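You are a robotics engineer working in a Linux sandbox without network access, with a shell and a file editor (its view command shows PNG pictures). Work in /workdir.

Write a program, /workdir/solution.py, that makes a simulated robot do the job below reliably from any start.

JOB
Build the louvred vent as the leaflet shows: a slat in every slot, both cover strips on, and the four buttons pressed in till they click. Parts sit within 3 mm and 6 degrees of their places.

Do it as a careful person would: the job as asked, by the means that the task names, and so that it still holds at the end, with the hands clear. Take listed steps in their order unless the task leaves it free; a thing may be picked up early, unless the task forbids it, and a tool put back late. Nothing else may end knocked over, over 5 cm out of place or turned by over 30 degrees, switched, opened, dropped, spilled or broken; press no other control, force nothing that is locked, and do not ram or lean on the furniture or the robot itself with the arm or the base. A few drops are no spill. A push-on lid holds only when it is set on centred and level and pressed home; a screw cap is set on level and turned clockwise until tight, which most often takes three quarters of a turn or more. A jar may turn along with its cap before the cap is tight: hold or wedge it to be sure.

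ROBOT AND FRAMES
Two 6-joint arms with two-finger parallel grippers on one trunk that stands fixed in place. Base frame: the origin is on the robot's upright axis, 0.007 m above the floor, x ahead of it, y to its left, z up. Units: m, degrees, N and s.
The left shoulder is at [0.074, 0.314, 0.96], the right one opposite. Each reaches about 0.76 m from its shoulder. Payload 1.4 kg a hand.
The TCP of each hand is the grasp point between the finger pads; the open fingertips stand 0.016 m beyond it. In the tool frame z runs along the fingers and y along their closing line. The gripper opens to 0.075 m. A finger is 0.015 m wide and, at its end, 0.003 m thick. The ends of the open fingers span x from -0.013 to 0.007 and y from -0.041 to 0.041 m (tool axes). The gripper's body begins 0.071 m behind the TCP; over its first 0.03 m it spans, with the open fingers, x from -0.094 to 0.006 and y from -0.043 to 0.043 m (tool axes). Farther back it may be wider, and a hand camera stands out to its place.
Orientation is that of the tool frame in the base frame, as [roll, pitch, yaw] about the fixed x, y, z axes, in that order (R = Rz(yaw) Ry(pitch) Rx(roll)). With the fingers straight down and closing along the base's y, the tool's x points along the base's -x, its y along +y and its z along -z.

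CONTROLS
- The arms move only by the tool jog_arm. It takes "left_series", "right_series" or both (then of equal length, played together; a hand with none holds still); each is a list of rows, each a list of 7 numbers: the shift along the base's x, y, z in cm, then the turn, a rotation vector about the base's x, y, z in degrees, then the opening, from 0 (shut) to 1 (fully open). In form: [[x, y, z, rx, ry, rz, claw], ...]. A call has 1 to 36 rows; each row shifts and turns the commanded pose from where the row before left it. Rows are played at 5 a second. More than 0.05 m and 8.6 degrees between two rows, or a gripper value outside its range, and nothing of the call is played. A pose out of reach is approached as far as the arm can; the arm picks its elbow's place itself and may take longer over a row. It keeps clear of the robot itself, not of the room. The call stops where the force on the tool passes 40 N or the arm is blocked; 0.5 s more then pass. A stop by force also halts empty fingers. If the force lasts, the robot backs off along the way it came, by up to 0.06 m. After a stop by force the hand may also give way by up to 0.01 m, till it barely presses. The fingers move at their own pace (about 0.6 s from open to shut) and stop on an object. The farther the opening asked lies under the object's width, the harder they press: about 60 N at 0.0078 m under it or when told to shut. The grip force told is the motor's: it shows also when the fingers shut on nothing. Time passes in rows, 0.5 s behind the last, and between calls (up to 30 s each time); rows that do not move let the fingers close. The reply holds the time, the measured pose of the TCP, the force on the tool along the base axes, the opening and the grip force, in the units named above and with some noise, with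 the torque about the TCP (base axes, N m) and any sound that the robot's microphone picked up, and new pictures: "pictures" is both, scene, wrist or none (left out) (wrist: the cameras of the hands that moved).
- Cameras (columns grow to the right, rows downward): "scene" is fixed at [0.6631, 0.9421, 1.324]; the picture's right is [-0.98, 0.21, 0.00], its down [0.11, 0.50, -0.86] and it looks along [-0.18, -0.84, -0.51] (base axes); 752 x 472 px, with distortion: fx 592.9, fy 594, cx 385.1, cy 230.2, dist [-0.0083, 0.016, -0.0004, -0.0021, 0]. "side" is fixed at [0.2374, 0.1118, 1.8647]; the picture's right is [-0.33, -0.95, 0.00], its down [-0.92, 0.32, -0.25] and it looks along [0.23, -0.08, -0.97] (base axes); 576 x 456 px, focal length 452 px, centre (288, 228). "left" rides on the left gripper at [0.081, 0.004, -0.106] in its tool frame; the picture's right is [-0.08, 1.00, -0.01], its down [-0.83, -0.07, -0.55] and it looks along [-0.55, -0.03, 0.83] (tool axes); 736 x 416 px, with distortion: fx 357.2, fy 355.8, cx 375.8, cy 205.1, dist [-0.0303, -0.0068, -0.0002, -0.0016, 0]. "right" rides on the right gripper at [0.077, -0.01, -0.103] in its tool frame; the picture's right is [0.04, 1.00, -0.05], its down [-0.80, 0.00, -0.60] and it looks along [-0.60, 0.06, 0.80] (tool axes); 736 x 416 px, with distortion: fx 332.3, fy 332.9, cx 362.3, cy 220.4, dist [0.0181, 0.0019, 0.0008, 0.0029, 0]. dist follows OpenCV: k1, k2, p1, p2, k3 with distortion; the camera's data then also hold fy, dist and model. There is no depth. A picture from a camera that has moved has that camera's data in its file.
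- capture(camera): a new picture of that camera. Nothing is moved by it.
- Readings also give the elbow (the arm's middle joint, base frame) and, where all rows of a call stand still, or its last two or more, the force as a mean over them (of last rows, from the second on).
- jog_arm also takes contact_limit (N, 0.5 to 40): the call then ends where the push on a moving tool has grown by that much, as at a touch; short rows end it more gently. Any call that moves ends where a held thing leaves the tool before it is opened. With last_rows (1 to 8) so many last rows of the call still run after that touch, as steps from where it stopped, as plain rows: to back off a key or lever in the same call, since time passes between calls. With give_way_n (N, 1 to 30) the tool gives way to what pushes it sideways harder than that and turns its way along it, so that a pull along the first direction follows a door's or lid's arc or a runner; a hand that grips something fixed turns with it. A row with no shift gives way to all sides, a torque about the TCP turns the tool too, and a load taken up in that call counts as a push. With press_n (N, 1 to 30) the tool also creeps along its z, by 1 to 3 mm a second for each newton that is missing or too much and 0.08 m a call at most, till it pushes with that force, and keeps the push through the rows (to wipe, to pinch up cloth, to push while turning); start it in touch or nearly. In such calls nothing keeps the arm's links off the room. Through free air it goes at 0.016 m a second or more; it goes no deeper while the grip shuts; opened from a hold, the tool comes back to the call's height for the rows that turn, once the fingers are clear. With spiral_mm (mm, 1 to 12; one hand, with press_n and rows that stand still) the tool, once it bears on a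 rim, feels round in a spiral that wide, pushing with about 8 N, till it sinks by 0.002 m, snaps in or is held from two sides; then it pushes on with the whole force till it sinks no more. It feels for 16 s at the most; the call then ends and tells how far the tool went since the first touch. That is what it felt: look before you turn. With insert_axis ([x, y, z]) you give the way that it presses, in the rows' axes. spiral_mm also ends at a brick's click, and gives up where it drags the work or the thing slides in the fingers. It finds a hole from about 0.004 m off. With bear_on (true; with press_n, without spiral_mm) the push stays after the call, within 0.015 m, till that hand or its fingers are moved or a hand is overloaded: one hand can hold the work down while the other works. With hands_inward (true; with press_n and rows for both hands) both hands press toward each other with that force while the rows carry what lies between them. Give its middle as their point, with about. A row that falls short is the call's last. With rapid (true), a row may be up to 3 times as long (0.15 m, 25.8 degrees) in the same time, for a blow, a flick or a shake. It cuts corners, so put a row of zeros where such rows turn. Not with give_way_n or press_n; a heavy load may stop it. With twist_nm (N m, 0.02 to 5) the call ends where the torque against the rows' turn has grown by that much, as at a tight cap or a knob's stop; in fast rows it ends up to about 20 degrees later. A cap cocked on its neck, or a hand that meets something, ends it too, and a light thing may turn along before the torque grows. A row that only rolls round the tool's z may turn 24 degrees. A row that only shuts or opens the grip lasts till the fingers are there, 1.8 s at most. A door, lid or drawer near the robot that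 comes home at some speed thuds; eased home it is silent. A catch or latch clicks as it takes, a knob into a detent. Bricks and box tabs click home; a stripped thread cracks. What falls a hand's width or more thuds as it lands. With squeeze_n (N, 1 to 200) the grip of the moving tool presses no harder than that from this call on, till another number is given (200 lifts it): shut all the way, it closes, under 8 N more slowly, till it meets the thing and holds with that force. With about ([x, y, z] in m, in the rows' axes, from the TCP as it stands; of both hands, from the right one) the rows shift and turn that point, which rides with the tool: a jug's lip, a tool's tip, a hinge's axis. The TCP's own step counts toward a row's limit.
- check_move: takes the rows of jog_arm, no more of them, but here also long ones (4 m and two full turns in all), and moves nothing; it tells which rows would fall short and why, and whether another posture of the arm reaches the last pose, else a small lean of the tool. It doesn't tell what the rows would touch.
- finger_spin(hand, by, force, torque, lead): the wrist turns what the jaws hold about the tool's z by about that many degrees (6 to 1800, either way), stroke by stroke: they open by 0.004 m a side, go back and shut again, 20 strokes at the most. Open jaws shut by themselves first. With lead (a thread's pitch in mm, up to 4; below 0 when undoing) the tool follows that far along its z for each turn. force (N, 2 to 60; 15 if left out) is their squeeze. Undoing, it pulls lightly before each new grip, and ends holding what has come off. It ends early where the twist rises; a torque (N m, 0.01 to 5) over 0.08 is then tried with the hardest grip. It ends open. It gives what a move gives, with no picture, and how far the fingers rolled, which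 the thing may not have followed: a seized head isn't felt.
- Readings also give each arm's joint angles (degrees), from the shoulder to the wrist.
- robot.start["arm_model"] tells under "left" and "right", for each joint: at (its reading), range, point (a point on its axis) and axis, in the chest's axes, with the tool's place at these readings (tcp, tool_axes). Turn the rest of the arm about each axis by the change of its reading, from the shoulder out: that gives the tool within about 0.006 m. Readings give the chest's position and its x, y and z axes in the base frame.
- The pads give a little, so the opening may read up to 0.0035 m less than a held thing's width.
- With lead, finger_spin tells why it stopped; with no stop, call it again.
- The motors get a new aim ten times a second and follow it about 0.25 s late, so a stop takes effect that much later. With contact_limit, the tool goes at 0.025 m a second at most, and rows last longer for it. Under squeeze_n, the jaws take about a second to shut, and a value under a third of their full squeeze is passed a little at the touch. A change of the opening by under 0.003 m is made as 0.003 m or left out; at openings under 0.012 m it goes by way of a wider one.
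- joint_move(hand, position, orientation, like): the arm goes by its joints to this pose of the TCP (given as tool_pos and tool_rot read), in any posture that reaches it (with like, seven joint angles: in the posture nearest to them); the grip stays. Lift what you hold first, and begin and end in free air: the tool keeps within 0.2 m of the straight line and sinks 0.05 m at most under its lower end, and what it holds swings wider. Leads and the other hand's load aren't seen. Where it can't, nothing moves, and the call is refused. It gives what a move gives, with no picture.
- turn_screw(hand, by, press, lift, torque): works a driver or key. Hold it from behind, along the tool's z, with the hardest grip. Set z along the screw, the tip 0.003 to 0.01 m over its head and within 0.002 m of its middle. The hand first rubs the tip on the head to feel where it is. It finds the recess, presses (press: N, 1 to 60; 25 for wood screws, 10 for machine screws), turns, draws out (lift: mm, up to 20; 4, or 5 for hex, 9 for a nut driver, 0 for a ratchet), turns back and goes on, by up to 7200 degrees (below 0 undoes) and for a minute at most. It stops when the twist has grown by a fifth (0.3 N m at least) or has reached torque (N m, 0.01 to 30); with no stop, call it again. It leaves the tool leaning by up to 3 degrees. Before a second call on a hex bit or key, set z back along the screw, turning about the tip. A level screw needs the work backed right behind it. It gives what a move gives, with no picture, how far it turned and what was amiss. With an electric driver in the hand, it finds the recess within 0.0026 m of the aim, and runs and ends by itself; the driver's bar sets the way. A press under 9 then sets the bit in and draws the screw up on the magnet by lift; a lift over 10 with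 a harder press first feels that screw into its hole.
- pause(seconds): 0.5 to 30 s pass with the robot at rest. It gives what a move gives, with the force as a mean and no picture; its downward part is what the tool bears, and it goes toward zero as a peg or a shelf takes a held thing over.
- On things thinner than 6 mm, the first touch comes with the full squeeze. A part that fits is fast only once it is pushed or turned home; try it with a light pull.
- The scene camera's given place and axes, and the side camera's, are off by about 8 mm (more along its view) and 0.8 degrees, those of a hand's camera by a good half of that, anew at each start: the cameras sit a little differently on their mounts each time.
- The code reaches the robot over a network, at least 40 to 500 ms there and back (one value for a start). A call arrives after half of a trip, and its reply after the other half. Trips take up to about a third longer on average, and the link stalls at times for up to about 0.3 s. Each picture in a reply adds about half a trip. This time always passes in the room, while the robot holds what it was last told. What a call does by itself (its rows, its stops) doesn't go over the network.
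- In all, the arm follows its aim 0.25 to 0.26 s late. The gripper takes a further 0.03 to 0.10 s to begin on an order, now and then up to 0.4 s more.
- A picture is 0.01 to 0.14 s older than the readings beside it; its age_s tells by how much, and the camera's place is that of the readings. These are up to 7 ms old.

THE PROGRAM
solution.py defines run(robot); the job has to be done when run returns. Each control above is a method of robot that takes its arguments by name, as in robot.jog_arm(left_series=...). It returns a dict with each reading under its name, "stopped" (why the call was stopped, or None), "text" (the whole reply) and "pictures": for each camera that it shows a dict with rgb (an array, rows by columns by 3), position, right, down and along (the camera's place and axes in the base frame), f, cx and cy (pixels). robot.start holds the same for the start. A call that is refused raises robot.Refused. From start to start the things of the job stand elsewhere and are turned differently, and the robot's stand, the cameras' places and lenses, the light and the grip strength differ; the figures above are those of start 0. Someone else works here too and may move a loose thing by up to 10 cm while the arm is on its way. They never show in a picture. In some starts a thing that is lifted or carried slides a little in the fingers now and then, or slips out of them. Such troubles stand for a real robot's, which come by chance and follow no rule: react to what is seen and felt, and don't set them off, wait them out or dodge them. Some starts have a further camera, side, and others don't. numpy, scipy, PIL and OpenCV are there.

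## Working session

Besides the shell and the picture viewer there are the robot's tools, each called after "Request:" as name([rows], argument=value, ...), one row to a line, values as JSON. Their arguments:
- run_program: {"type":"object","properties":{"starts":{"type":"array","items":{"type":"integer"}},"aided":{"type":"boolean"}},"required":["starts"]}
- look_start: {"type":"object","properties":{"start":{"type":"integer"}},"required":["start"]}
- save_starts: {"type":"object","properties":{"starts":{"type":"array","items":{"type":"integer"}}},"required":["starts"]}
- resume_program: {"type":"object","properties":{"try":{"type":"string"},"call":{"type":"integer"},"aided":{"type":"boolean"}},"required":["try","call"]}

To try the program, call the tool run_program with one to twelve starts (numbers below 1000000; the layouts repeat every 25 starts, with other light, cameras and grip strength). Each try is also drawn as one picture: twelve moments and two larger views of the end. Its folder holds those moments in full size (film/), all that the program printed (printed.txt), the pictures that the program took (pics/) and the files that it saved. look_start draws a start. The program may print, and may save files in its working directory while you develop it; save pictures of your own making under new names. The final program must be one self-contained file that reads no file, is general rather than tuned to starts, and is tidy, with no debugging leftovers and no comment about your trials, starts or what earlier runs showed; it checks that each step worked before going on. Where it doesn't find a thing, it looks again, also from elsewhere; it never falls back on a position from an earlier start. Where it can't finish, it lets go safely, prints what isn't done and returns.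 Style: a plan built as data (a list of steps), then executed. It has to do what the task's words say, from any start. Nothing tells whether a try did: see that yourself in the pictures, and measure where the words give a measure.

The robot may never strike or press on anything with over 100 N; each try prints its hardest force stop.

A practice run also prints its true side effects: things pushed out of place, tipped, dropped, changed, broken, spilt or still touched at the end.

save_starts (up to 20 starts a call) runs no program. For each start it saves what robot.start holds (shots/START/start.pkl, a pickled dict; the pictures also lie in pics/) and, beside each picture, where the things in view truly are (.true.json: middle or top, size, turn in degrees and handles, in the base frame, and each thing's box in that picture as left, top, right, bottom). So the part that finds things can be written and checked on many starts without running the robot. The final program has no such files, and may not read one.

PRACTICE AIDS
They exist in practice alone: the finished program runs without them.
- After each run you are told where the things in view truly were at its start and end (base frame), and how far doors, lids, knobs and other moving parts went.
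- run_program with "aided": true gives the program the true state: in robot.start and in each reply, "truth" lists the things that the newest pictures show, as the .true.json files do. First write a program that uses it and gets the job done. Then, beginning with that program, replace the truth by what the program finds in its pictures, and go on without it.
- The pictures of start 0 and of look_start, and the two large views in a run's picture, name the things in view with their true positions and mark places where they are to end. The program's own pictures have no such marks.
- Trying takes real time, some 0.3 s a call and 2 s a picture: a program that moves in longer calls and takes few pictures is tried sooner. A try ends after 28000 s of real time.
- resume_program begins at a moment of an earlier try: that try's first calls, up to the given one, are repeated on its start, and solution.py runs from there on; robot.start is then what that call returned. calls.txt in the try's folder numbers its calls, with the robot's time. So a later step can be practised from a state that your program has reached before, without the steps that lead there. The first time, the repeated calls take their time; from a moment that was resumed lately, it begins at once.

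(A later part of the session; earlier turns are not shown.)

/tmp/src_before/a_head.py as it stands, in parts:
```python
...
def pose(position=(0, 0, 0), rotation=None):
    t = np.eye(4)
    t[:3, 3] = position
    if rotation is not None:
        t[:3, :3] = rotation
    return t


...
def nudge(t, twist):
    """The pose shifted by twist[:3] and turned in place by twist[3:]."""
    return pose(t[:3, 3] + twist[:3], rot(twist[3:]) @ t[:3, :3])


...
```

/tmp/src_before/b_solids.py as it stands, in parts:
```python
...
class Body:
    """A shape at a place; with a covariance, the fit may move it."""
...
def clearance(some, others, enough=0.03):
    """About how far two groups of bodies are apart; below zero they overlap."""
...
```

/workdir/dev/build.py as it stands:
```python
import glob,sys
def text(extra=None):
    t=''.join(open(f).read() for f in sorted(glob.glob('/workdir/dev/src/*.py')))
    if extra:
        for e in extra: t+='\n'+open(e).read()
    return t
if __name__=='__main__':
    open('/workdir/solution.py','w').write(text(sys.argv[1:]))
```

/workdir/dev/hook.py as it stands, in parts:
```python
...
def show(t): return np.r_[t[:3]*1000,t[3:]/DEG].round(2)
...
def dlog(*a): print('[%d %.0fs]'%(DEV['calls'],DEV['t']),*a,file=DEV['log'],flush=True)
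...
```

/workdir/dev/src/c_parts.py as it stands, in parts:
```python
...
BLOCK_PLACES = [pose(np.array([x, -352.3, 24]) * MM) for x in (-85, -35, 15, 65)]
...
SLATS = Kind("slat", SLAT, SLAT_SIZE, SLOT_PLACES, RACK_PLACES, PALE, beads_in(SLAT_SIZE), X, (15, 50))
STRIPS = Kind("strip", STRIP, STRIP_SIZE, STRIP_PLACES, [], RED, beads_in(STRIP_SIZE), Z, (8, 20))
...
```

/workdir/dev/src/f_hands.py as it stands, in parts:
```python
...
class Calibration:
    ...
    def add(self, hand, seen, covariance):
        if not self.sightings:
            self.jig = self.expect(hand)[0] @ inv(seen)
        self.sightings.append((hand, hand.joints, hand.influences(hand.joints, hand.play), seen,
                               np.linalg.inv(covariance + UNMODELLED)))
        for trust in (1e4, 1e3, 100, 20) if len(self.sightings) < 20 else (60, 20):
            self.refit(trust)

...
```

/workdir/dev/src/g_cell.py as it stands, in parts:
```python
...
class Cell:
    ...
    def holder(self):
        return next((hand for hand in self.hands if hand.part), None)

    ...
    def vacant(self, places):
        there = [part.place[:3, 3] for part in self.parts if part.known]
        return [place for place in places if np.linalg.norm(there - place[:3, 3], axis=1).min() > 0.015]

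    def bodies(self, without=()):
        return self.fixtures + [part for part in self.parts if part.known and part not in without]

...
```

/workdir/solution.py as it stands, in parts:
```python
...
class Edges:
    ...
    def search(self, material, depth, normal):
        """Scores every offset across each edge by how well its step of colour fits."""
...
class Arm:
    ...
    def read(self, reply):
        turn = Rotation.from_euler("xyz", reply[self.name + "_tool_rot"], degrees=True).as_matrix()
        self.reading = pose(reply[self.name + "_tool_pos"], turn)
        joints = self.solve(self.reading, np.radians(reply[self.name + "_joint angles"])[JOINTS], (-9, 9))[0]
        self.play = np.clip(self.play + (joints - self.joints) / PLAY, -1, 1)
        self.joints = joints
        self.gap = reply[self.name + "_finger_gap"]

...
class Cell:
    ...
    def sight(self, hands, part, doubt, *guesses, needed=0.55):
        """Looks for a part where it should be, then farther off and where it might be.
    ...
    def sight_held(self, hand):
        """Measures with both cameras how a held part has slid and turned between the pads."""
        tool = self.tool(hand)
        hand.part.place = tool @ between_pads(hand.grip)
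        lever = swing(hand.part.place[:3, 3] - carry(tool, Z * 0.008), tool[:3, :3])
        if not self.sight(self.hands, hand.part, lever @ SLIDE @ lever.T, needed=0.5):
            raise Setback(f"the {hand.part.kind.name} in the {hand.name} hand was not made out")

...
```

```bash
cd /workdir && cat dev/hook.py; cat dev/res.sh
```

```text
# ======== DEV HOOK ========
import pickle,os,sys,time,traceback,copy
np.set_printoptions(suppress=True,linewidth=200,precision=2)
def show(t): return np.r_[t[:3]*1000,t[3:]/DEG].round(2)
DEV=dict(n=0,calls=0,t=0,truth=None,log=open('dev.txt','w'))
def dlog(*a): print('[%d %.0fs]'%(DEV['calls'],DEV['t']),*a,file=DEV['log'],flush=True)
def draw(view,bodies,scale=1.0,gamma=.75):
    im=cv2.resize((255*np.clip(view.image/230,0,1)**gamma).astype('u1'),None,fx=scale,fy=scale,interpolation=cv2.INTER_CUBIC)
    e=Edges(view,bodies,3)
    if e.count:
        w=e.compare(bodies,1.0)[0]
        for p,x,o in zip(e.pixels,w,e.owner):
            cv2.circle(im,tuple(np.rint(((p+.5)*scale-.5)*8).astype(int)),6,((0,255,0) if o<2 else (0,255,255)) if x>.4 else (255,0,255),-1,cv2.LINE_AA,3)
    return im
class Spy:
    def __init__(s,r): s.r=r;s.start=r.start;s.Refused=r.Refused
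    def __getattr__(s,k):
        f=getattr(s.r,k)
        def g(**a):
            try: r=f(**a)
            except s.Refused as e: dlog('REFUSED',k,e);raise
            DEV['calls']+=1;DEV['t']=r.get('time_s',DEV['t'])
            if r.get('truth'): DEV['truth']=r['truth']
            extra=[l for l in r['text'].split('\n') if not l.startswith(('left_','right_','chest','time','left joints','right joints','truth'))]
            if extra and k!='capture': dlog(k,extra)
            return r
        return g
def seat_index(p): return None if p.seat is None else [i for i,x in enumerate(p.kind.seats) if x is p.seat][0]
def state_of(cell):
    return dict(hands=[{k:(cell.parts.index(v) if k=='part' and v else v.__dict__ if k=='palette' else v) for k,v in h.__dict__.items()} for h in cell.hands],
      cal={k:v for k,v in cell.calibration.__dict__.items() if k not in('hands','sightings')},
      sight=[(cell.hands.index(s[0]),)+s[1:] for s in cell.calibration.sightings],
      parts=[{k:(seat_index(p) if k=='seat' else v) for k,v in p.__dict__.items() if k not in('shape','kind')} for p in cell.parts],
      fixtures=[b.place for b in cell.fixtures],
      rest={k:v for k,v in cell.__dict__.items() if k not in('robot','hands','left','right','calibration','fixtures','parts')},calls=DEV['calls'])
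def restore(cell,s):
    s=copy.deepcopy(s)
    for h,d in zip(cell.hands,s['hands']):
        pal=d.get('palette');h.__dict__.update({k:v for k,v in d.items() if k!='palette'});h.palette.__dict__.update(pal or {});h.part=None if d['part'] is None else cell.parts[d['part']]
    cell.calibration.__dict__.update(s['cal']);cell.calibration.sightings=[(cell.hands[x[0]],)+x[1:] for x in s['sight']]
    for p,d in zip(cell.parts,s['parts']): p.__dict__.update(d);p.seat=None if d.get('seat') is None else p.kind.seats[d['seat']];p.goal=next((x for x in p.kind.seats if np.array_equal(x,p.goal)),p.goal)
    for b,pl in zip(cell.fixtures,s.get('fixtures',[])): b.place=pl
    cell.__dict__.update(s['rest'])
_measure=None
_view,_learn,_sight=Cell.view,Cell.learn,Cell.sight
def view_(self,hand):
    DEV['state']=pickle.dumps(state_of(self));return _view(self,hand)
def sight_(self,hands,part,doubt,*guesses,**k):
    DEV['sight']=(part,part.place,doubt,guesses)
    try: return _sight(self,hands,part,doubt,*guesses,**k)
    finally: DEV['sight']=None
def learn_(self,fit):
    os.makedirs('o',exist_ok=True);views=fit.views
    part,b,doubt,guesses=DEV.get('sight') or (None,None,None,())
    DEV['n']+=1;n=DEV['n']
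    if SAVE: pickle.dump(dict(state=pickle.loads(DEV['state']),views=[dict(hand=v.hand.name,picture=dict(v.picture,rgb=cv2.imencode('.png',v.picture['rgb'])[1])) for v in views],doubts={self.parts.index(part):doubt} if part else {},guesses=guesses),open('o/%03d.pkl'%n,'wb'))
    for v,c0 in zip(views,fit.priors):
        c,s=fit.support(None,v);dlog(' look',n,v.hand.name,c,round(s,2),show(offset(v.place,c0)))
        cv2.imwrite('o/%03d%s.jpg'%(n,v.hand.name[0]),draw(v,fit.bodies)[...,::-1],[1,88])
    if part and part in fit.free: dlog('   ',part.kind.name,[(fit.support(part,v)[0],round(float(fit.support(part,v)[1]),2)) for v in views],'moved',show(offset(inv(b)@part.place,np.eye(4))),'sd',show(np.sqrt(np.diag(fit.uncertainty(part))))[:3])
    if part and part.kind is STRIPS and abs(part.place[1,3])<.03: dlog('    pins',pin_offsets(part.place,STRIP_PLACES[int(part.place[0,3]<0)]).ravel().round(1),'tilt',round(np.degrees(np.arcsin(abs(part.place[2,0]))),1))
    _learn(self,fit);compare_truth(self)
Cell.view,Cell.learn,Cell.sight=view_,learn_,sight_
def true_jig(tr):
    sl=[t for t in tr if 'slat' in t['name']];bt=[t for t in tr if 'button' in t['name']]
    if len(sl)<7 or len(bt)<4: return None
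    a=np.mean([t['centre'] for t in sl],0);b=np.mean([t['centre'] for t in bt],0)
    yaw=np.arctan2(-(a-b)[0],(a-b)[1])-np.arctan2(-10,630.5)
    return pose(a-rot(Z*yaw)@[0,.2782,.0268],rot(Z*yaw))
def compare_truth(cell):
    tr=DEV['truth'];DEV['truth']=None
    if not tr: return
    if DEV.get('J') is None: DEV['J']=true_jig(cell.robot.start.get('truth') or [])
    if DEV['J'] is None and not any(p.seat is not None for p in cell.parts): DEV['J']=true_jig(tr)
    if DEV['J'] is None: return
    J=inv(DEV['J']);told=DEV.setdefault('told',set())
    for t in tr:
        kind=[k for k in('slat','strip','button') if k in t['name']]
        if 'frame' in t['name']: c=carry(J,t['centre'])-[0,0,.0245];d=[np.linalg.norm(c)*3];kind=['frame']
        elif not kind: continue
        else: c=carry(J,t['centre']);d=[np.linalg.norm(carry(p.place,[0,0,-.0035 if kind[0]=='button' else 0])-c) for p in cell.parts if p.kind.name==kind[0] and p.known]
        key=(kind[0],*t['centre'])
        if d and min(d)>.006 and key not in told: told.add(key);dlog('    TRUTH',kind[0],(c*1000).round(),'yaw',t.get('yaw'),'tilt',t.get('tilt'),'off',round(min(d)*1000))
_vinit=View.__init__
def vinit(self,picture,*a,**k): _vinit(self,picture,*a,**k);self.picture=picture
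View.__init__=vinit
_lead=Cell.lead
def lead(self,hand,*stages,**k):
    q0=hand.joints;r=_lead(self,hand,*stages,**k);g=stages[-1][0] if isinstance(stages[-1],tuple) else stages[-1]
    pickle.dump(dict(h=hand.name,by=sys._getframe(1).f_code.co_name,q0=q0,q=hand.joints,aim=hand.aim,goal=self.joints_for(hand,g,hand.joints),n=len(stages),part=hand.part and hand.part.kind.name,t=DEV['t']),open('leads.pkl','ab'))
    dlog(' lead',hand.name[0],sys._getframe(1).f_code.co_name,'err',show(offset(self.tool(hand),g)).round(1),'gap',round(hand.gap*1000,1));return r
Cell.lead=lead
_grip=Cell.grip
def grip_(self,hand,part,*a,**k):
    r=_grip(self,hand,part,*a,**k);dlog(' grip',hand.name,r,round(hand.gap*1000,1));return r
Cell.grip=grip_
_recognise=recognise
def recognise(cell,part,views):
    _recognise(cell,part,views);dlog(' recognise',part.kind.name,len(views),'views to',DEV['n'],part.known,(part.place[:3,3]*1000).round(),(rotvec(part.place[:3,:3])/DEG).round())
_take=take
def take(cell,hand,part,*a,**k):
    _take(cell,hand,part,*a,**k);i=cell.parts.index(part);ch=DEV.get('chaos') or {}
    if ch.get(i): ch[i]-=1;dlog('CHAOS drop',part.kind.name);hand.claw=1.;cell.send(hand,hand.still(2));cell.set_gap(hand,0.)
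SAVE=True
HIT=set();_M=sys.monitoring;_M.use_tool_id(1,'c')
def _on(code,line):
    if code.co_filename.endswith('solution.py'): HIT.add(line)
    return _M.DISABLE
_M.register_callback(1,_M.events.LINE,_on);_M.set_events(1,_M.events.LINE);_SRC=open(_on.__code__.co_filename).read().split('\n')
def run(robot):
    cfg=eval(open('/workdir/dev/cfg.txt').read());robot=Spy(robot);DEV['chaos']=cfg.get('chaos');plan=list(PLAN);t0=time.process_time()
    if 'arm_model' not in robot.start or cfg.get('resume'):
        now=robot.start;robot.start=pickle.load(open(cfg['resume']+'/start.pkl','rb'))
        cell=Cell(robot);s=pickle.load(open(cfg['resume']+'/'+cfg.get('ck','cp%d'%cfg['step'])+'.pkl','rb'));restore(cell,s);DEV['calls']=s['calls']
        cell.take_in(now);first=cfg['step']
    else: cell=Cell(robot);first=0
    pickle.dump(robot.start,open('start.pkl','wb'))
    if cfg.get('extra'): exec(open('/workdir/dev/'+cfg['extra']).read(),globals());plan=list(PLAN)
    def wrap(i,step):
        def f(cell,*a):
            if not os.path.exists('cp%d.pkl'%i): pickle.dump(state_of(cell),open('cp%d.pkl'%i,'wb'))
            DEV['k']=DEV.get('k',0)+1;pickle.dump(state_of(cell),open('ck%d.pkl'%DEV['k'],'wb'))
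            dlog('STEP',i,step.name,'ck',DEV['k'])
            try: return step.action(cell,*a)
            except Exception as e: dlog('TROUBLE',repr(e));raise
        return step._replace(action=f)
    plan=[wrap(i,x) for i,x in enumerate(plan)]
    plan=[x for i,x in enumerate(plan) if i<cfg.get('until',99) and (i>=first or x.seat is not None and not cfg.get('skip'))]
    try: left=carry_out(cell,plan[:-1])+carry_out(cell,plan[-1:]) if plan[-1].name=='clear the hands' else carry_out(cell,plan);print('LEFT',[x.name for x in left]);dlog('LEFT',[x.name for x in left])
    finally:
        pickle.dump({(_SRC[i-2].strip(),_SRC[i-1].strip()) for i in set(HIT)},open('cov.pkl','wb'));pickle.dump(state_of(cell),open('cp_end.pkl','wb'));dlog('END cpu',time.process_time()-t0)
#!/bin/bash
# res.sh run step [extra cfg] : sets cfg for resume at a step, prints the call number
cd /workdir; echo "dict(resume='/workdir/runs/$1',step=$2,$3)" > dev/cfg.txt; python3 dev/build.py dev/hook.py; grep -m1 "STEP $2 " runs/$1/dev.txt
```

```bash
cd /workdir && cat dev/src/j_strips.py; grep -n "def " dev/src/g_cell.py dev/src/d_wsearch.py dev/src/d_vision.py
```

```text
# ---------------------------------------------------------------- cover strips
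# A strip's own axes: x across it, y along it, z up through its holes.

PIN_HOLES = np.array([(0, y, -STRIP_SIZE[2] / 2) for y in (-PIN_Y, PIN_Y)]) * MM
STRIP_GRASPS = [(0.043, (-35, -65, -90), (20, 27, 33, 39)),     # opening, places along it, leans: usual and tight
                (0.036, (-35, 0, -65, 35, -90, 70, -120), (20, 33, 8, 44))]
SHORT_OF_PINS = 2.0


def flat_grasp(lean, along):
    """The tool's pose on a strip held across its width, leaning along it; the tips stay above its underside."""
    return grasp_with(FINGERTIP, (0, along, 2.3 - STRIP_SIZE[2] / 2), pointing(90, lean))


def strip_stage(seat, tilt, up, ahead=0.0):
    """A strip's pose with its holes so far (mm) over the frame and its far edge raised by tilt."""
    pivot = Z * STRIP_SIZE[2] / 2 * MM
    return pose(seat[:3, 3] - pivot + np.array([ahead, 0, up]) * MM, rot(-Y * tilt * DEG) @ seat[:3, :3]) @ pose(pivot)


def lowest_stage(tilt):
    """How high the holes still are (mm) when the lower edge of a tilted strip meets the frame."""
    return STRIP_SIZE[0] / 2 * np.sin(tilt * DEG) + 0.5


def laying(cell, hand, strip, grasp, seat, margin):
    """The least tilt, and the seat's way round, with which the hand can lay a strip held so; or None."""
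    for tilt, turned in itertools.product((8, 12, 16, 20, 24, 28, 32, 36), (seat, seat @ HALF_TURNS[3])):
        tools = [strip_stage(turned, tilt, up) @ grasp for up in (lowest_stage(tilt), 26)]
        if cell.reaches(hand, *tools, margin=margin) and cell.has_room(tools[0], 0.038, strip):
            return tilt, turned


def taking(cell, hand, strip, grasp, gap):
    """The strip's place, turned so that the hand can take it with this grasp; or None."""
    for place in (strip.place @ turn for turn in HALF_TURNS):
        tool = place @ grasp
        if place[2, 2] > 0.5 and cell.reaches(hand, tool, pose(Z * 0.045) @ tool) and cell.has_room(tool, gap, strip):
            return place


def fetch_strip(cell, strip, seat, limit):
    """Lifts a strip so that it can be laid flattest, held near its middle; tells whether that is within a limit."""
    choices = []
    for gap, alongs, leans in STRIP_GRASPS:
        for along, lean, hand in itertools.product(alongs, leans, cell.hands):
            grasp = flat_grasp(lean, along)
            place = taking(cell, hand, strip, grasp, gap)
            if place is not None:
                tilt, _ = laying(cell, hand, strip, grasp, seat, 5 * DEG) or (limit, None)
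                choices.append((min(tilt + 0.12 * abs(along) + 0.05 * lean, limit), hand, grasp, place))
        if choices:
            awkwardness, hand, grasp, strip.place = min(choices, key=lambda entry: entry[0])
            take(cell, hand, strip, grasp, gap, spread(1.5, 0.7))
            return awkwardness < limit
    strip.pass_over()


def pin_offsets(place, seat):
    """Where (mm) the mouths of a strip's two pin holes are from the feet of their pins."""
    mouths = carry(place, PIN_HOLES * [1, np.sign(place[1, 1]), np.sign(place[2, 2])])
    return (mouths - carry(seat, PIN_HOLES)) / MM


def lay_strip(cell, hand, seat):
    """Sets the tilted strip down a little short of its place and slides it on till its holes catch on the pins."""
    strip, other = hand.part, cell.other(hand)

    def stage(up, ahead=0.0, push=(0, 0, 0)):
        return strip_stage(turned, tilt, up, ahead) @ inv(hand.grip), np.array(push), hand.grip[:3, 3]

    def way():
        found = (laying(cell, hand, strip, inv(hand.grip), seat, 3 * DEG)
                 or laying(cell, hand, strip, inv(hand.grip), seat, 0.5 * DEG))
        if not found:
            put_down(cell, hand)
            raise Setback("the strip has slid in the fingers")
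        return found

    cell.park(other)
    tilt, turned = way()
    cell.travel(hand, stage(24)[0])
    marks = carry(seat, [(0, y * other.side, z) for y in (0.02, 0.055, 0.09, 0.13) for z in (0.006, 0.03)])
    cell.watch(other, marks, 45, 15, 0.2)
    for _ in range(4):
        cell.sight_held(hand)
        tilt, turned = way()
        low, hover = lowest_stage(tilt), stage(14, -SHORT_OF_PINS)
        cell.lead(hand, hover)
        cell.settle(hand, hover[0], 1.0 * MM, carry(hand.grip, PIN_HOLES), (0.7, 1, 0.3))
        try:
            cell.lead(hand, stage(9, -SHORT_OF_PINS), stage(8, -SHORT_OF_PINS, (0, 0, -1.5)),
                      stage(low, 0, (2.5, 0, -1.5)), stage(low, 0, (0.7, 0, -2.8)), pace=0.08, rest=2)
            cell.sight_held(hand)
            offsets = pin_offsets(strip.place, seat)
            if np.linalg.norm(offsets[:, :2], axis=1).max() < 1.5 and offsets[:, 2].max() < max(low + 1.2, 8.3):
                cell.lead(hand, (cell.tool(hand), (0.3, 0, -0.3), hand.grip[:3, 3]), pace=0.3)
                return cell.release(hand, 0.01)
        finally:
            cell.shift(hand, Z * 0.015, Z * (0.003 if hand.part else 0.03))
    raise Setback("the strip did not go over its pins")


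def fit_strip(cell, seat):
    strip, hands = next_loose(cell, STRIPS, seat), cell.hands
    offsets = pin_offsets(strip.place, seat)
    if cell.holder() or np.linalg.norm(offsets[:, :2], axis=1).max() > 2 or offsets[:, 2].max() > 9:
        if not cell.holder() and not fetch_strip(cell, strip, seat, 31):
            put_down(cell, cell.holder())     # within the other hand's reach
            find_lost(cell)
            fetch_strip(cell, strip, seat, 50)
        lay_strip(cell, cell.holder(), seat)
    else:
        hands = [press_on(cell, carry(seat, PIN_HOLES[offsets[:, 2].argmax()] * (1, 0.6, -1)), (3, 6))]
    check_seat(cell, hands, strip, seat, spread(1.0, np.array([0.5, 3, 0.5])))
    if np.linalg.norm(pin_offsets(strip.place, seat), axis=1).max() > 1.8 or abs(strip.place[2, 0]) > 6 * DEG:
        raise Setback("the strip is not home")
    strip.seat = strip.place = seat
dev/src/g_cell.py:15:    def __init__(self, kind, place, known=True):
dev/src/g_cell.py:20:    def pass_over(self):
dev/src/g_cell.py:26:def between_pads(grip):
dev/src/g_cell.py:38:    def __init__(self, robot):
dev/src/g_cell.py:49:    def varied(self, *choices):
dev/src/g_cell.py:54:    def other(self, hand):
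dev/src/g_cell.py:57:    def holder(self):
dev/src/g_cell.py:60:    def tool(self, hand):
dev/src/g_cell.py:63:    def shoulder(self, hand):
dev/src/g_cell.py:66:    def joints_for(self, hand, tool, near=None):
dev/src/g_cell.py:73:    def reaches(self, hand, *tools, margin=4 * DEG):
dev/src/g_cell.py:76:    def filled(self, seat):
dev/src/g_cell.py:79:    def vacant(self, places):
dev/src/g_cell.py:83:    def bodies(self, without=()):
dev/src/g_cell.py:86:    def forearm(self, hand, joints):
dev/src/g_cell.py:92:    def obstacles(self, hand):
dev/src/g_cell.py:97:    def room(self, hand, joints, obstacles, gap=None):
dev/src/g_cell.py:102:    def moving(self, hand, tool, gap=None):
dev/src/g_cell.py:106:    def crowded(self, hand, tool, distance):
dev/src/g_cell.py:111:    def has_room(self, tool, gap, part):
dev/src/g_cell.py:120:    def take_in(self, reply):
dev/src/g_cell.py:128:    def send(self, hand, rows):
dev/src/g_cell.py:142:    def check_grips(self):
dev/src/g_cell.py:150:    def anchor(self, hand):
dev/src/g_cell.py:159:    def push_offset(self, hand, joints, force, point):
dev/src/g_cell.py:165:    def lead(self, hand, *stages, pace=0.15, rest=1):
dev/src/g_cell.py:174:    def miss(self, hand, tool, points, scale):
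dev/src/g_cell.py:178:    def settle(self, hand, tool, tolerance, points=((0, 0, 0),), scale=(1, 1, 1), tries=6):
dev/src/g_cell.py:188:    def check_arrival(self, hand, joints):
dev/src/g_cell.py:193:    def relax(self, hand):
dev/src/g_cell.py:197:    def room_along(self, hand, route):
dev/src/g_cell.py:209:    def best_route(self, hand, tool):
dev/src/g_cell.py:224:    def travel(self, hand, tool, gap=None, may_ask_way=True):
dev/src/g_cell.py:241:    def go_by_readings(self, hand, tool):
dev/src/g_cell.py:249:    def park(self, hand, may_ask_way=True):
dev/src/g_cell.py:257:    def shift(self, hand, *vectors, pace=0.3):
dev/src/g_cell.py:265:    def set_gap(self, hand, gap):
dev/src/g_cell.py:269:    def grip(self, hand, part):
dev/src/g_cell.py:280:    def release(self, hand, spare):
dev/src/g_cell.py:286:    def view(self, hand):
dev/src/g_cell.py:295:    def fitted(self, views):
dev/src/g_cell.py:299:    def learn(self, fit):
dev/src/g_cell.py:307:    def look(self, hand):
dev/src/g_cell.py:312:    def sight(self, hands, part, doubt, *guesses, needed=0.55):
dev/src/g_cell.py:343:    def sight_held(self, hand):
dev/src/g_cell.py:351:    def vantage(self, hand, points, yaw, pitch, distance):
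dev/src/g_cell.py:376:    def watch(self, hand, points, yaw, pitch, distance):
dev/src/d_wsearch.py:11:def tints_seen(view, expected):
dev/src/d_wsearch.py:23:def blotches(view):
dev/src/d_wsearch.py:30:def evidence(view, bodies, tint, points):
dev/src/d_wsearch.py:50:    def __init__(self, views, bodies, part):
dev/src/d_wsearch.py:62:    def cells(self, points):
dev/src/d_wsearch.py:66:    def score(self, place):
dev/src/d_wsearch.py:69:    def rest(self, trials):
dev/src/d_wsearch.py:79:    def guesses(self, count=4):
dev/src/d_wsearch.py:95:def best_apart(marks, scores, count, apart, each=1):
dev/src/d_vision.py:13:def looks_of(rgb):
dev/src/d_vision.py:18:def camera_pose(picture):
dev/src/d_vision.py:25:    def __init__(self):
dev/src/d_vision.py:32:    def learn(self, view, bodies):
dev/src/d_vision.py:46:    def change(self, material, colours):
dev/src/d_vision.py:53:    def steps(self, material, depth, normal):
dev/src/d_vision.py:72:    def __init__(self, picture, palette, place, covariance=None, screens=()):
dev/src/d_vision.py:82:    def project(self, points):
dev/src/d_vision.py:93:    def rays(self, pixels):
dev/src/d_vision.py:98:    def inside(self, pixels, margin=3):
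dev/src/d_vision.py:101:    def colours(self, pixels):
dev/src/d_vision.py:107:    def trace(self, bodies, rays):
dev/src/d_vision.py:111:    def grid(self, step):
dev/src/d_vision.py:114:    def expected(self, bodies, step=4):
dev/src/d_vision.py:125:    def __init__(self, view, bodies, reach, only=None):
dev/src/d_vision.py:153:    def facing(view, body, index):
dev/src/d_vision.py:166:    def search(self, material, depth, normal):
dev/src/d_vision.py:186:    def compare(self, bodies, sigma):
dev/src/d_vision.py:207:    def __init__(self, views, bodies, reaches=(10, 5, 3), priors=None):
dev/src/d_vision.py:217:    def put(self, places):
dev/src/d_vision.py:222:    def step(self, sigma):
dev/src/d_vision.py:244:    def uncertainty(self, item):
dev/src/d_vision.py:248:    def support(self, body=None, view=None):
dev/src/d_vision.py:258:    def evidence(self):
dev/src/d_vision.py:267:def best_fit(views, bodies, reaches, tries, plenty=1.0):
dev/src/d_vision.py:285:def likely_twists(views, bodies, part, doubt, count=3):
dev/src/d_vision.py:312:def sample(view, image, points, places):
dev/src/d_vision.py:319:def level_places(xs, ys, z, yaws):
dev/src/d_vision.py:323:def guess_jig(view):
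dev/src/d_vision.py:325:    def ring(x, y, z, count):
```

```bash
cd /workdir && cat dev/src/i_slats.py; python3 - <<'E'
import re
s=open('solution.py').read()
for name in ['    def sight(','    def sight_held(','def likely_twists','def best_fit','def between_pads']:
    i=s.find(name)
    if i<0: print('none',name);continue
    ind=len(name)-len(name.lstrip())
    m=re.search(r'\n'+' '*ind+r'(def|class) ',s[i+5:])
    print(s[i:i+5+m.start()])
E
```

```text
# ---------------------------------------------------------------- slats
# A slat's own axes: x along it, y through its faces, z toward the edge by which it is held.

SLAT_CORNERS = np.array([(x, 0, z) for x in (-1, 1) for z in (-1, 1)]) * SLAT_SIZE / 2 * MM


def edge_grasp(lean, along, depth=16):
    """The tool's pose on a slat held by its faces at a long edge, leaning along it."""
    return grasp_with(FINGERTIP, (along, 0, SLAT_SIZE[2] / 2 - depth), pointing(0, lean))


def width_grasp(lean, along):
    """The tool's pose on a slat that lies flat and is held across its width."""
    return grasp_with(FINGERTIP, (along, -SLAT_SIZE[1] / 2, 0), rot(-X * np.pi / 2) @ pointing(0, lean))


def fetch_slat(cell, slat):
    """Lifts a slat: by its edge where it stands or leans, else across its width."""
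    grasps = [(edge_grasp(lean, along, depth), 0.024, Z)
              for depth in (16, 10) for along in (-20, -45, 15) for lean in (22, 28, 34, 41, 12, 0)]
    grasps += [(width_grasp(lean, along), 0.056, Y) for along in (32, -48) for lean in (20, 28, 36, 44, 10, 0)]
    for (grasp, gap, out), hand, turn in itertools.product(grasps, cell.hands, HALF_TURNS):
        place = slat.place @ turn
        tool, hover = place @ grasp, place @ pose(out * 0.045) @ grasp
        if (place[:3, :3] @ out)[2] > 0.45 and cell.reaches(hand, tool, hover) and cell.has_room(tool, gap, slat):
            slat.place = place
            return take(cell, hand, slat, grasp, gap, spread(1.5, 1), out)
    slat.pass_over()


def slat_stage(slot, far_up, along, off_wall, tilt):
    """A slat's pose with its far lower corner so far (mm) from its home, and its near end raised by tilt."""
    corner = SLAT_CORNERS[2]
    return slot @ pose(corner + np.array([along, off_wall, far_up]) * MM, rot(Y * tilt * DEG)) @ pose(-corner)


def slat_heights(place, slot):
    """How far (mm) a slat's near and far end are up the slot from their homes."""
    ends = carry(inv(slot) @ place, SLAT_CORNERS[[0, 2]] * X)
    return ends[ends[:, 0].argsort(), 2] / MM


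def in_slot(place, slot, height):
    """Whether both ends of a slat are in line with a slot, and less than so far (mm) from home."""
    ends = np.abs(carry(inv(slot) @ place, SLAT_CORNERS))
    return ends[:, 0].max() < 0.079 and ends[:, 1].max() < 8 * MM and slat_heights(place, slot).max() < height


def fits_slot(cell, grasp, slot, margin):
    """Whether the right hand can insert a slat that it holds so."""
    tip = carry(grasp, FINGERTIP * MM)
    tools = [slat_stage(slot, *stage) @ grasp for stage in ((54, 0, 7, 3), (18, 0, 0, 0))]
    return (abs(grasp[1, 1]) > 0.9 and grasp[2, 2] < 0 and abs(tip[0]) < 0.045 and tip[2] > -0.004
            and cell.reaches(cell.right, *tools, margin=margin))


def can_share(giver, grasp, room):
    return clearance(gripper(grasp, 0.03), gripper(inv(giver.grip), giver.gap)) > room


def overlooking(taker, place, grasp):
    """The pose from which the taker sees the upper face of a slat that is held out to it."""
    return place @ pose(rotation=rot(X * taker.side * 35 * DEG)) @ pose(Z * 0.075) @ grasp


def plan_meeting(cell, giver, slot):
    """The taker's grasp, the slat's place in the air, and the half turn from the giver's axes to the taker's."""
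    taker = cell.other(giver)
    middle = carry(inv(cell.calibration.jig), (0.53, 0.02, 0.75)) * [1, 1, 0] + Z * 0.18
    places = [pose(middle + (X + Z) * ahead, rot(Z * yaw * DEG) @ rot(-X * taker.side * roll * DEG))
              for ahead in (0, 0.05) for yaw in cell.varied(0, 20, -20) for roll in (90, 65, 115)]
    for along, margin, lean in itertools.product((-8, -25, 10, -38), (20, 12, 5), (22, 27, 32, 37, 42)):
        grasp = edge_grasp(lean, along)
        if taker is cell.right and not fits_slot(cell, grasp, slot, margin * DEG):
            continue
        turns = [turn for turn in HALF_TURNS if can_share(giver, turn @ grasp, 0.003)]
        for spare, place, turn in itertools.product((14 * DEG, 4 * DEG), places, turns):
            held = place @ turn @ inv(giver.grip)
            way_in = overlooking(taker, place, grasp), place @ pose(Z * 0.04) @ grasp, place @ grasp
            if (cell.reaches(giver, held) and cell.reaches(taker, *way_in, margin=spare)
                    and clearance(gripper(held, FULL_GAP) + gripper(way_in[2], FULL_GAP),
                                  cell.bodies([giver.part])) > 0.02):
                return grasp, place, turn
    raise Setback("the hands cannot pass the slat")


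def hand_over(cell, giver, slot):
    """The other hand takes the slat in the air, by a long edge."""
    taker, slat = cell.other(giver), giver.part
    grasp, meeting, turn = plan_meeting(cell, giver, slot)
    giver.grip, slat.place = giver.grip @ turn, slat.place @ turn
    waiting = overlooking(taker, meeting, grasp)
    if cell.crowded(taker, waiting, 0.07):
        cell.park(giver)
    cell.travel(taker, waiting, gap=0.06)
    cell.travel(giver, meeting @ inv(giver.grip))
    cell.sight_held(giver)
    tool, way = slat.place @ grasp, slat.place[:3, 2]
    if not (can_share(giver, grasp, 0.0) and cell.reaches(taker, tool, margin=0.0)):
        raise Setback("the slat has slid in the fingers")
    taker.claw = 0.03 / FULL_GAP
    try:
        cell.lead(taker, pose(way * 0.04) @ tool, pose(way * 0.02) @ tool, tool, pace=0.35)
        cell.settle(taker, tool, 1.5 * MM, tries=3)
        cell.grip(taker, slat)
    except Setback:
        cell.shift(taker, way * 0.04)
        raise
    cell.release(giver, 0.025)
    out = -cell.tool(giver)[:3, 2]
    out = unit(out - slat.place[:3, 0] * (out @ slat.place[:3, 0]))
    cell.shift(giver, out * 0.035, (Y * giver.side + Z * 0.4) * 0.06, pace=0.6)


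def insert_slat(cell, slot):
    """Dips the far corner into its slot, slides it against the slot's end, then swings the near end in."""
    hand, slat = cell.right, cell.right.part
    stop = 30 if slot is SLOT_PLACES[0] else 18     # at the first slot the end rail is in the fingers' way

    def stage(far_up, along, off_wall, tilt, push=(0, 0, 0)):
        place = slat_stage(slot, far_up, along, off_wall, tilt)
        return place @ inv(hand.grip), slot[:3, :3] @ push, carry(hand.grip, SLAT_CORNERS[2])

    cell.travel(hand, stage(62, -2.3, 14, 3)[0])
    marks = np.r_[carry(slat.place, SLAT_CORNERS), carry(slot, SLAT_CORNERS[[1, 3]]) + (0, 0.025, 0.006)]
    cell.watch(cell.left, marks, 70, 18, 0.22)
    cell.sight_held(hand)
    if not fits_slot(cell, inv(hand.grip), slot, 0.0):
        raise Setback("the slat has slid in the fingers")
    try:
        hover = stage(50.5, -2.3, 5.2, 3)
        cell.lead(hand, hover)
        cell.settle(hand, hover[0], 1.1 * MM, carry(hand.grip, SLAT_CORNERS[[0, 2]]), (1, 0.7, 0.5))
        cell.lead(hand, stage(43, -2.3, -0.6, 3), stage(41, 1.5, -0.8, 3, (1.2, 0, 0)),
                  stage(35, 1.0, -0.8, 1.5, (1.2, 0, 0)), stage(stop, 0.5, -0.3, 0.3), pace=0.08)
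        for sway in (1, -1, 1, -1, None):
            cell.sight_held(hand)
            heights = slat_heights(slat.place, slot)
            astray = np.abs(carry(inv(slot) @ slat.place, SLAT_CORNERS[[0, 2]])[:, 1]).max() > 6 * MM
            if heights.max() < stop + 4.5 and not astray:
                break
            if astray or sway is None:
                raise Setback("the slat did not enter its slot")
            shove = stage(heights[1] - 2, 0, 0, 0, (1.5 * sway, 0.5 * sway, -1.5))
            cell.lead(hand, shove, stage(stop, 0, 0, 0), pace=0.08)
        cell.relax(hand)
        cell.release(hand, 0.008)
    finally:
        way_out = np.clip(52 - slat_heights(slat.place, slot).min(), 5, 40) if hand.part else 25
        cell.shift(hand, -SLOT_DOWN * way_out * MM, Z * (0.02 if hand.part else 0.05))


def fit_slat(cell, slot):
    slat = next_loose(cell, SLATS, slot)
    hands, doubt = cell.hands, spread(np.array([0.5, 0.4, 6]), np.array([0.7, 1, 0.2]), slot[:3, :3])
    if cell.holder() or not in_slot(slat.place, slot, 22):
        if not cell.holder():
            fetch_slat(cell, slat)
        if cell.right.part and not fits_slot(cell, inv(cell.right.grip), slot, 0.0):
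            hand_over(cell, cell.right, slot)
        if cell.left.part:
            hand_over(cell, cell.left, slot)
        insert_slat(cell, slot)
    else:
        ends = carry(slat.place, [(x, 0, 0.02 * np.sign(slat.place[2, 2])) for x in (-0.04, 0.04)])
        hands = [press_on(cell, ends[ends[:, 2].argmax()], (2, 5))]
    check_seat(cell, hands, slat, slot, doubt)
    if slat_heights(slat.place, slot).max() > 1.8 or SLATS.apart(slat.place, slot) > 5 * MM:
        raise Setback("the slat is not home")
    slat.seat = slat.place = slot
    def sight(self, hands, part, doubt, *guesses, needed=0.55):
        """Looks for a part where it should be, then farther off and where it might be.

        Tells whether the needed share of its edges was found.
        """
        views, expected, part.covariance = [self.view(hand) for hand in hands], part.place, doubt
        best = first = self.fitted(views)
        most = first.evidence() + 3
        loosest = (np.diag(doubt) * np.repeat([1, 0.01], 3)).argmax()
        stride = doubt[loosest] / np.sqrt(doubt[loosest, loosest])
        for centre, strides in [(c, 0) for c in (expected, *guesses)] + [(expected, n) for n in (2, -2, 4, -4, 7, -7)]:
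            if strides and np.mean([best.put(best.places).support(part, view)[1] for view in views]) > 0.68:
                break
            first.put(first.places)
            part.place = nudge(centre, stride * strides)
            for twist in likely_twists(views, self.bodies(), part, doubt) + stride * strides:
                surprise = 1 + twist @ np.linalg.solve(doubt, twist) / 6
                first.put(first.places)
                part.place, part.covariance = nudge(centre, twist), doubt * surprise
                fit = Fit(views, self.bodies(), (5, 3), first.priors[:-1] + [centre])
                merit = fit.evidence() - 4 * np.log(surprise) - 12 * (centre is not expected)
                most, best = max((most, best), (merit, fit), key=lambda entry: entry[0])
        count, share = best.put(best.places).support(part)
        there = share * min(1, count / 12) > needed
        self.learn(best)
        part.place, part.covariance = part.place if there else expected, None
        for hand in self.hands:
            if hand.part is part:
                hand.grip = inv(self.tool(hand)) @ part.place
        return there

    def sight_held(self, hand):
        """Measures with both cameras how a held part has slid and turned between the pads."""
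        tool = self.tool(hand)
        hand.part.place = tool @ between_pads(hand.grip)
        lever = swing(hand.part.place[:3, 3] - carry(tool, Z * 0.008), tool[:3, :3])
        if not self.sight(self.hands, hand.part, lever @ SLIDE @ lever.T, needed=0.5):
            raise Setback(f"the {hand.part.kind.name} in the {hand.name} hand was not made out")

def likely_twists(views, bodies, part, doubt, count=3):
    """Distinct twists, up to several times its doubt, that would bring a part's edges onto steps of colour."""
    tables, rates = [np.zeros((0, 81), np.float32)], [np.zeros((0, 6))]
    for edges in (Edges(view, bodies, 40, part) for view in views):
        if edges.count:
            _, _, points, motion = edges.compare(bodies, 1.0)
            tables.append(edges.profile.astype(np.float32))
            rates.append(np.c_[motion, np.cross(points - part.place[:3, 3], motion)])
    table, rates = np.concatenate(tables), np.concatenate(rates) @ np.linalg.cholesky(doubt)
    if not len(table):
        return rates
    chance = np.random.default_rng(0)
    trials = chance.normal(0, 1, (6000, 6)) * chance.choice([0.5, 1, 2, 4], (6000, 6))
    gauge = np.linalg.qr(rates / np.sqrt(len(rates)), "r").T
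    for blur in (4.0, 3.0, 2.2, 1.6, 1.2, 1.0):
        smooth = np.pad(cv2.GaussianBlur(table, (25, 1), blur) * 2.5 * blur, ((0, 0), (1, 1)))
        smooth = smooth / (smooth + 0.3)
        scores = smooth[np.arange(len(table)), np.clip(np.rint(trials @ rates.T).astype(int) + 41, 0, 82)].mean(axis=1)
        scores -= 0.01 * np.log1p(trials ** 2 / 3).sum(axis=1)
        best = trials[best_apart(trials @ gauge, scores, count, 3.0)]
        trials = trials[best_apart(trials @ gauge, scores, 15, 3.0, 8)]
        jitter = chance.multivariate_normal(np.zeros(6), np.linalg.inv(gauge @ gauge.T * 4 / blur ** 2 + np.eye(6)),
                                            (15, len(trials)))
        trials = np.r_[trials, (trials + jitter).reshape(-1, 6)]
    return best @ np.linalg.cholesky(doubt).T


def best_fit(views, bodies, reaches, tries, plenty=1.0):
    """The best of fits begun from scattered guesses; it stops early at a support of plenty."""
    free = [item for item in views + bodies if item.covariance is not None]
    priors = [item.place for item in free]
    chance, best = np.random.default_rng(0), None
    for attempt in range(tries):
        for item, prior in zip(free, priors):
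            item.place = nudge(prior, chance.multivariate_normal(np.zeros(6), item.covariance) * (attempt > 0))
        fit = Fit(views, bodies, reaches, priors)
        merit = np.mean([fit.support(item if item in bodies else None, item if item in views else None)[1]
                         for item in [b for b in bodies if b in free] or views])
        if best is None or merit > best[0]:
            best = merit, fit
        if merit >= plenty:
            break
    return best[1].put(best[1].places)


def between_pads(grip):
    """A held part's pose on the tool once the pads have centred and squared it."""
    normal = grip[:3, np.abs(grip[1, :3]).argmax()]
    normal = normal * np.sign(normal[1])
    touch = FINGERTIP * MM
    touch = touch - normal * ((touch - grip[:3, 3]) @ normal)
    return pose(touch * [1, 0, 1]) @ pose(rotation=rot(np.cross(normal, Y))) @ pose(-touch) @ grip
```

```bash
cd /workdir && cat > dev/x_moved.py <<'E'
_next_loose=next_loose
_rng=np.random.default_rng(int(abs(cell.robot.start['left_tool_pos'][0])*1e4) if 'cell' in globals() else int(time.time()*1000)%100000)
_moved=set()
def next_loose(cell,kind,seat):
    p=_next_loose(cell,kind,seat);i=cell.parts.index(p)
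    if i in _moved or cell.holder(): return p
    _moved.add(i)
    if kind is SLATS and _rng.random()<0.5: return p
    for _ in range(200):
        if kind is STRIPS:
            a=_rng.choice([0,np.pi,_rng.uniform(0,2*np.pi)]);d=_rng.uniform(.015,.1)
            v=p.place[:3,:3]@np.array([np.sin(a),np.cos(a),0])*d;v[2]=0;t=np.r_[v,0,0,0]
        elif kind is SLATS: t=np.r_[_rng.choice([-1,1])*_rng.uniform(.01,.05),0,0,0,0,0]
        else:
            vac=cell.vacant(BLOCK_PLACES)
            if not vac or _rng.random()<.5: return p
            t=np.r_[vac[_rng.integers(len(vac))][:3,3]-p.place[:3,3],0,0,0];break
        if clearance([Body(p.shape,pose(Z*.004)@nudge(p.place,t))],cell.bodies([p]))>0 or kind is SLATS: break
    dlog('MOVED belief',kind.name,(p.place[:3,3]*1000).round(),show(t));p.place=nudge(p.place,t)
    return p
E
echo "dict(extra='x_moved.py')" > dev/cfg.txt; python3 dev/build.py dev/hook.py
```

```text
(no output)
```

Request:
run_program(starts=[16,1,8,10], aided=true)

```text
start 16: the program ran to its end; ended at 1721 s after 665 calls; force stops 0; side effects: none; picture: runs/032_start16/film.png
truly, at the start (base frame, m): louvre slat middle [0.563, 0.336, 0.773], turned 88.0 degrees; louvre slat middle [0.562, 0.304, 0.773], turned 88.0 degrees; louvre slat middle [0.561, 0.272, 0.773], turned 88.0 degrees; louvre slat middle [0.56, 0.24, 0.773], turned 88.0 degrees; louvre slat middle [0.559, 0.208, 0.773], turned -92.0 degrees; louvre slat middle [0.558, 0.176, 0.773], turned 88.0 degrees; louvre slat middle [0.557, 0.144, 0.773], turned 88.0 degrees; cover strip middle [0.537, -0.228, 0.759], turned -170.0 degrees; cover strip middle [0.521, -0.298, 0.759], turned -177.0 degrees; beech button middle [0.456, -0.387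, 0.765], turned 51.0 degrees; beech button middle [0.506, -0.388, 0.765], turned -13.0 degrees; beech button middle [0.556, -0.39, 0.765], turned -160.0 degrees; beech button middle [0.606, -0.391, 0.765], turned 167.0 degrees
truly, at the end (base frame, m): louvre slat middle [0.555, 0.059, 0.768], turned -92.0 degrees; louvre slat middle [0.554, 0.027, 0.768], turned -92.0 degrees; louvre slat middle [0.553, -0.005, 0.768], turned -92.0 degrees; louvre slat middle [0.552, -0.037, 0.768], turned -92.0 degrees; louvre slat middle [0.551, -0.069, 0.768], turned -92.0 degrees; louvre slat middle [0.55, -0.101, 0.768], turned -92.0 degrees; louvre slat middle [0.549, -0.133, 0.768], turned -92.0 degrees; cover strip middle [0.634, -0.04, 0.793], turned -92.0 degrees; cover strip middle [0.47, -0.035, 0.793], turned -92.0 degrees; beech button middle [0.474, 0.083, 0.795], turned 97.0 degrees; beech button middle [0.466, -0.153, 0.795], turned 17.0 degrees; beech button middle [0.63, -0.158, 0.795], turned -130.0 degrees; beech button middle [0.637, 0.078, 0.795], turned -143.0 degrees
slat 2: the slat did not enter its slot
slat 3: the slat did not enter its slot
slat 3: the slat did not enter its slot
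slat 3: the slat did not enter its slot
slat 6: the slat did not enter its slot
cover strip 2: the strip did not go over its pins
cover strip 2: the strip did not go over its pins
cover strip 2: the strip did not go over its pins
button 4: a button is not where it was
LEFT []

start 1: the program ran to its end; ended at 1254 s after 516 calls; force stops 0; side effects: none; picture: runs/032_start1/film.png
truly, at the start (base frame, m): louvre slat middle [0.519, 0.424, 0.778], turned 97.0 degrees; louvre slat middle [0.523, 0.392, 0.778], turned 97.0 degrees; louvre slat middle [0.527, 0.36, 0.778], turned 97.0 degrees; louvre slat middle [0.53, 0.329, 0.778], turned 97.0 degrees; louvre slat middle [0.534, 0.297, 0.778], turned 97.0 degrees; louvre slat middle [0.538, 0.265, 0.778], turned 97.0 degrees; louvre slat middle [0.541, 0.233, 0.778], turned -83.0 degrees; cover strip middle [0.583, -0.149, 0.764], turned -170.0 degrees; cover strip middle [0.584, -0.238, 0.764], turned -178.0 degrees; beech button middle [0.518, -0.307, 0.77], turned -171.0 degrees; beech button middle [0.567, -0.301, 0.77], turned -170.0 degrees; beech button middle [0.617, -0.296, 0.77], turned 24.0 degrees; beech button middle [0.667, -0.29, 0.77], turned 36.0 degrees
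truly, at the end (base frame, m): louvre slat middle [0.551, 0.148, 0.773], turned -83.0 degrees; louvre slat middle [0.555, 0.116, 0.773], turned -83.0 degrees; louvre slat middle [0.559, 0.084, 0.773], turned -83.0 degrees; louvre slat middle [0.562, 0.052, 0.773], turned -83.0 degrees; louvre slat middle [0.566, 0.021, 0.773], turned -83.0 degrees; louvre slat middle [0.57, -0.011, 0.773], turned -83.0 degrees; louvre slat middle [0.573, -0.043, 0.773], turned 97.0 degrees; cover strip middle [0.644, 0.062, 0.798], turned -84.0 degrees; cover strip middle [0.48, 0.043, 0.798], turned -83.0 degrees; beech button middle [0.467, 0.16, 0.799], turned -121.0 degrees; beech button middle [0.494, -0.074, 0.799], turned -141.0 degrees; beech button middle [0.657, -0.055, 0.799], turned 57.0 degrees; beech button middle [0.63, 0.179, 0.799], turned 89.0 degrees
cover strip 2: the strip in the right hand was not made out
cover strip 2: the strip in the right hand was not made out
cover strip 2: the strip in the right hand was not made out
button 2: a button is not where it was
button 3: a button is not where it was
LEFT []

start 8: the program ran to its end; ended at 1215 s after 510 calls; force stops 0; side effects: none; picture: runs/032_start8/film.png
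truly, at the start (base frame, m): louvre slat middle [0.53, 0.374, 0.768], turned 94.0 degrees; louvre slat middle [0.532, 0.342, 0.768], turned 94.0 degrees; louvre slat middle [0.534, 0.31, 0.768], turned 94.0 degrees; louvre slat middle [0.537, 0.278, 0.768], turned 94.0 degrees; louvre slat middle [0.539, 0.247, 0.768], turned 94.0 degrees; louvre slat middle [0.541, 0.215, 0.768], turned 94.0 degrees; louvre slat middle [0.543, 0.183, 0.768], turned 94.0 degrees; cover strip middle [0.549, -0.209, 0.754], turned -164.0 degrees; cover strip middle [0.569, -0.283, 0.754], turned -166.0 degrees; beech button middle [0.494, -0.356, 0.761], turned 54.0 degrees; beech button middle [0.544, -0.352, 0.761], turned -100.0 degrees; beech button middle [0.594, -0.349, 0.761], turned 33.0 degrees; beech button middle [0.643, -0.346, 0.761], turned -89.0 degrees
truly, at the end (base frame, m): louvre slat middle [0.548, 0.097, 0.764], turned -86.0 degrees; louvre slat middle [0.551, 0.065, 0.764], turned -86.0 degrees; louvre slat middle [0.553, 0.033, 0.764], turned -86.0 degrees; louvre slat middle [0.555, 0.001, 0.764], turned -86.0 degrees; louvre slat middle [0.557, -0.031, 0.764], turned -86.0 degrees; louvre slat middle [0.56, -0.063, 0.764], turned -86.0 degrees; louvre slat middle [0.561, -0.095, 0.764], turned -86.0 degrees; cover strip middle [0.473, -0.004, 0.788], turned -86.0 degrees; cover strip middle [0.637, 0.007, 0.788], turned -86.0 degrees; beech button middle [0.465, 0.113, 0.79], turned 104.0 degrees; beech button middle [0.481, -0.122, 0.79], turned -78.0 degrees; beech button middle [0.645, -0.111, 0.79], turned 48.0 degrees; beech button middle [0.629, 0.125, 0.79], turned -17.0 degrees
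slat 1: the slat is not home
cover strip 1: the strip in the right hand was not made out
cover strip 1: the strip in the right hand was not made out
cover strip 1: the strip in the right hand was not made out
button 4: a button is not where it was
LEFT []

start 10: the program ran to its end; ended at 1501 s after 539 calls; force stops 0; side effects: none; picture: runs/032_start10/film.png
truly, at the start (base frame, m): louvre slat middle [0.563, 0.245, 0.773], turned 89.0 degrees; louvre slat middle [0.562, 0.213, 0.773], turned 89.0 degrees; louvre slat middle [0.561, 0.181, 0.773], turned 89.0 degrees; louvre slat middle [0.56, 0.149, 0.773], turned 89.0 degrees; louvre slat middle [0.559, 0.117, 0.773], turned 89.0 degrees; louvre slat middle [0.559, 0.085, 0.773], turned 89.0 degrees; louvre slat middle [0.558, 0.053, 0.773], turned 89.0 degrees; cover strip middle [0.541, -0.323, 0.759], turned 170.0 degrees; cover strip middle [0.55, -0.399, 0.759], turned 175.0 degrees; beech button middle [0.459, -0.479, 0.765], turned 86.0 degrees; beech button middle [0.509, -0.48, 0.765], turned -12.0 degrees; beech button middle [0.559, -0.481, 0.765], turned 64.0 degrees; beech button middle [0.609, -0.483, 0.765], turned 35.0 degrees; louvre frame middle [0.553, -0.129, 0.771], turned -91.0 degrees; louvre jig board middle [0.543, -0.129, 0.747], turned -91.0 degrees
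truly, at the end (base frame, m): louvre slat middle [0.555, -0.033, 0.768], turned -91.0 degrees; louvre slat middle [0.555, -0.065, 0.768], turned -91.0 degrees; louvre slat middle [0.554, -0.097, 0.768], turned -91.0 degrees; louvre slat middle [0.553, -0.129, 0.768], turned -91.0 degrees; louvre slat middle [0.552, -0.161, 0.768], turned -91.0 degrees; louvre slat middle [0.551, -0.193, 0.768], turned -91.0 degrees; louvre slat middle [0.551, -0.225, 0.768], turned -91.0 degrees; cover strip middle [0.635, -0.132, 0.793], turned -92.0 degrees; cover strip middle [0.471, -0.127, 0.793], turned -92.0 degrees; beech button middle [0.474, -0.009, 0.795], turned 142.0 degrees; beech button middle [0.468, -0.245, 0.795], turned 18.0 degrees; beech button middle [0.632, -0.249, 0.795], turned 88.0 degrees; beech button middle [0.638, -0.013, 0.795], turned 84.0 degrees; louvre frame middle [0.553, -0.129, 0.771], turned -91.0 degrees; louvre jig board middle [0.543, -0.129, 0.747], turned -91.0 degrees
slat 6: the slat in the right hand was not made out
slat 6: the slat in the right hand was not made out
slat 6: the slat in the right hand was not made out
slat 7: the slat did not enter its slot
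cover strip 1: the strip in the right hand was not made out
cover strip 1: the strip in the right hand was not made out
cover strip 1: the strip in the right hand was not made out
cover strip 1: the strip in the right hand was not made out
cover strip 1: the strip in the right hand was not made out
cover strip 1: the strip in the right hand was not made out
button 2: a button is not where it was
button 4: a button is not where it was
LEFT []
```

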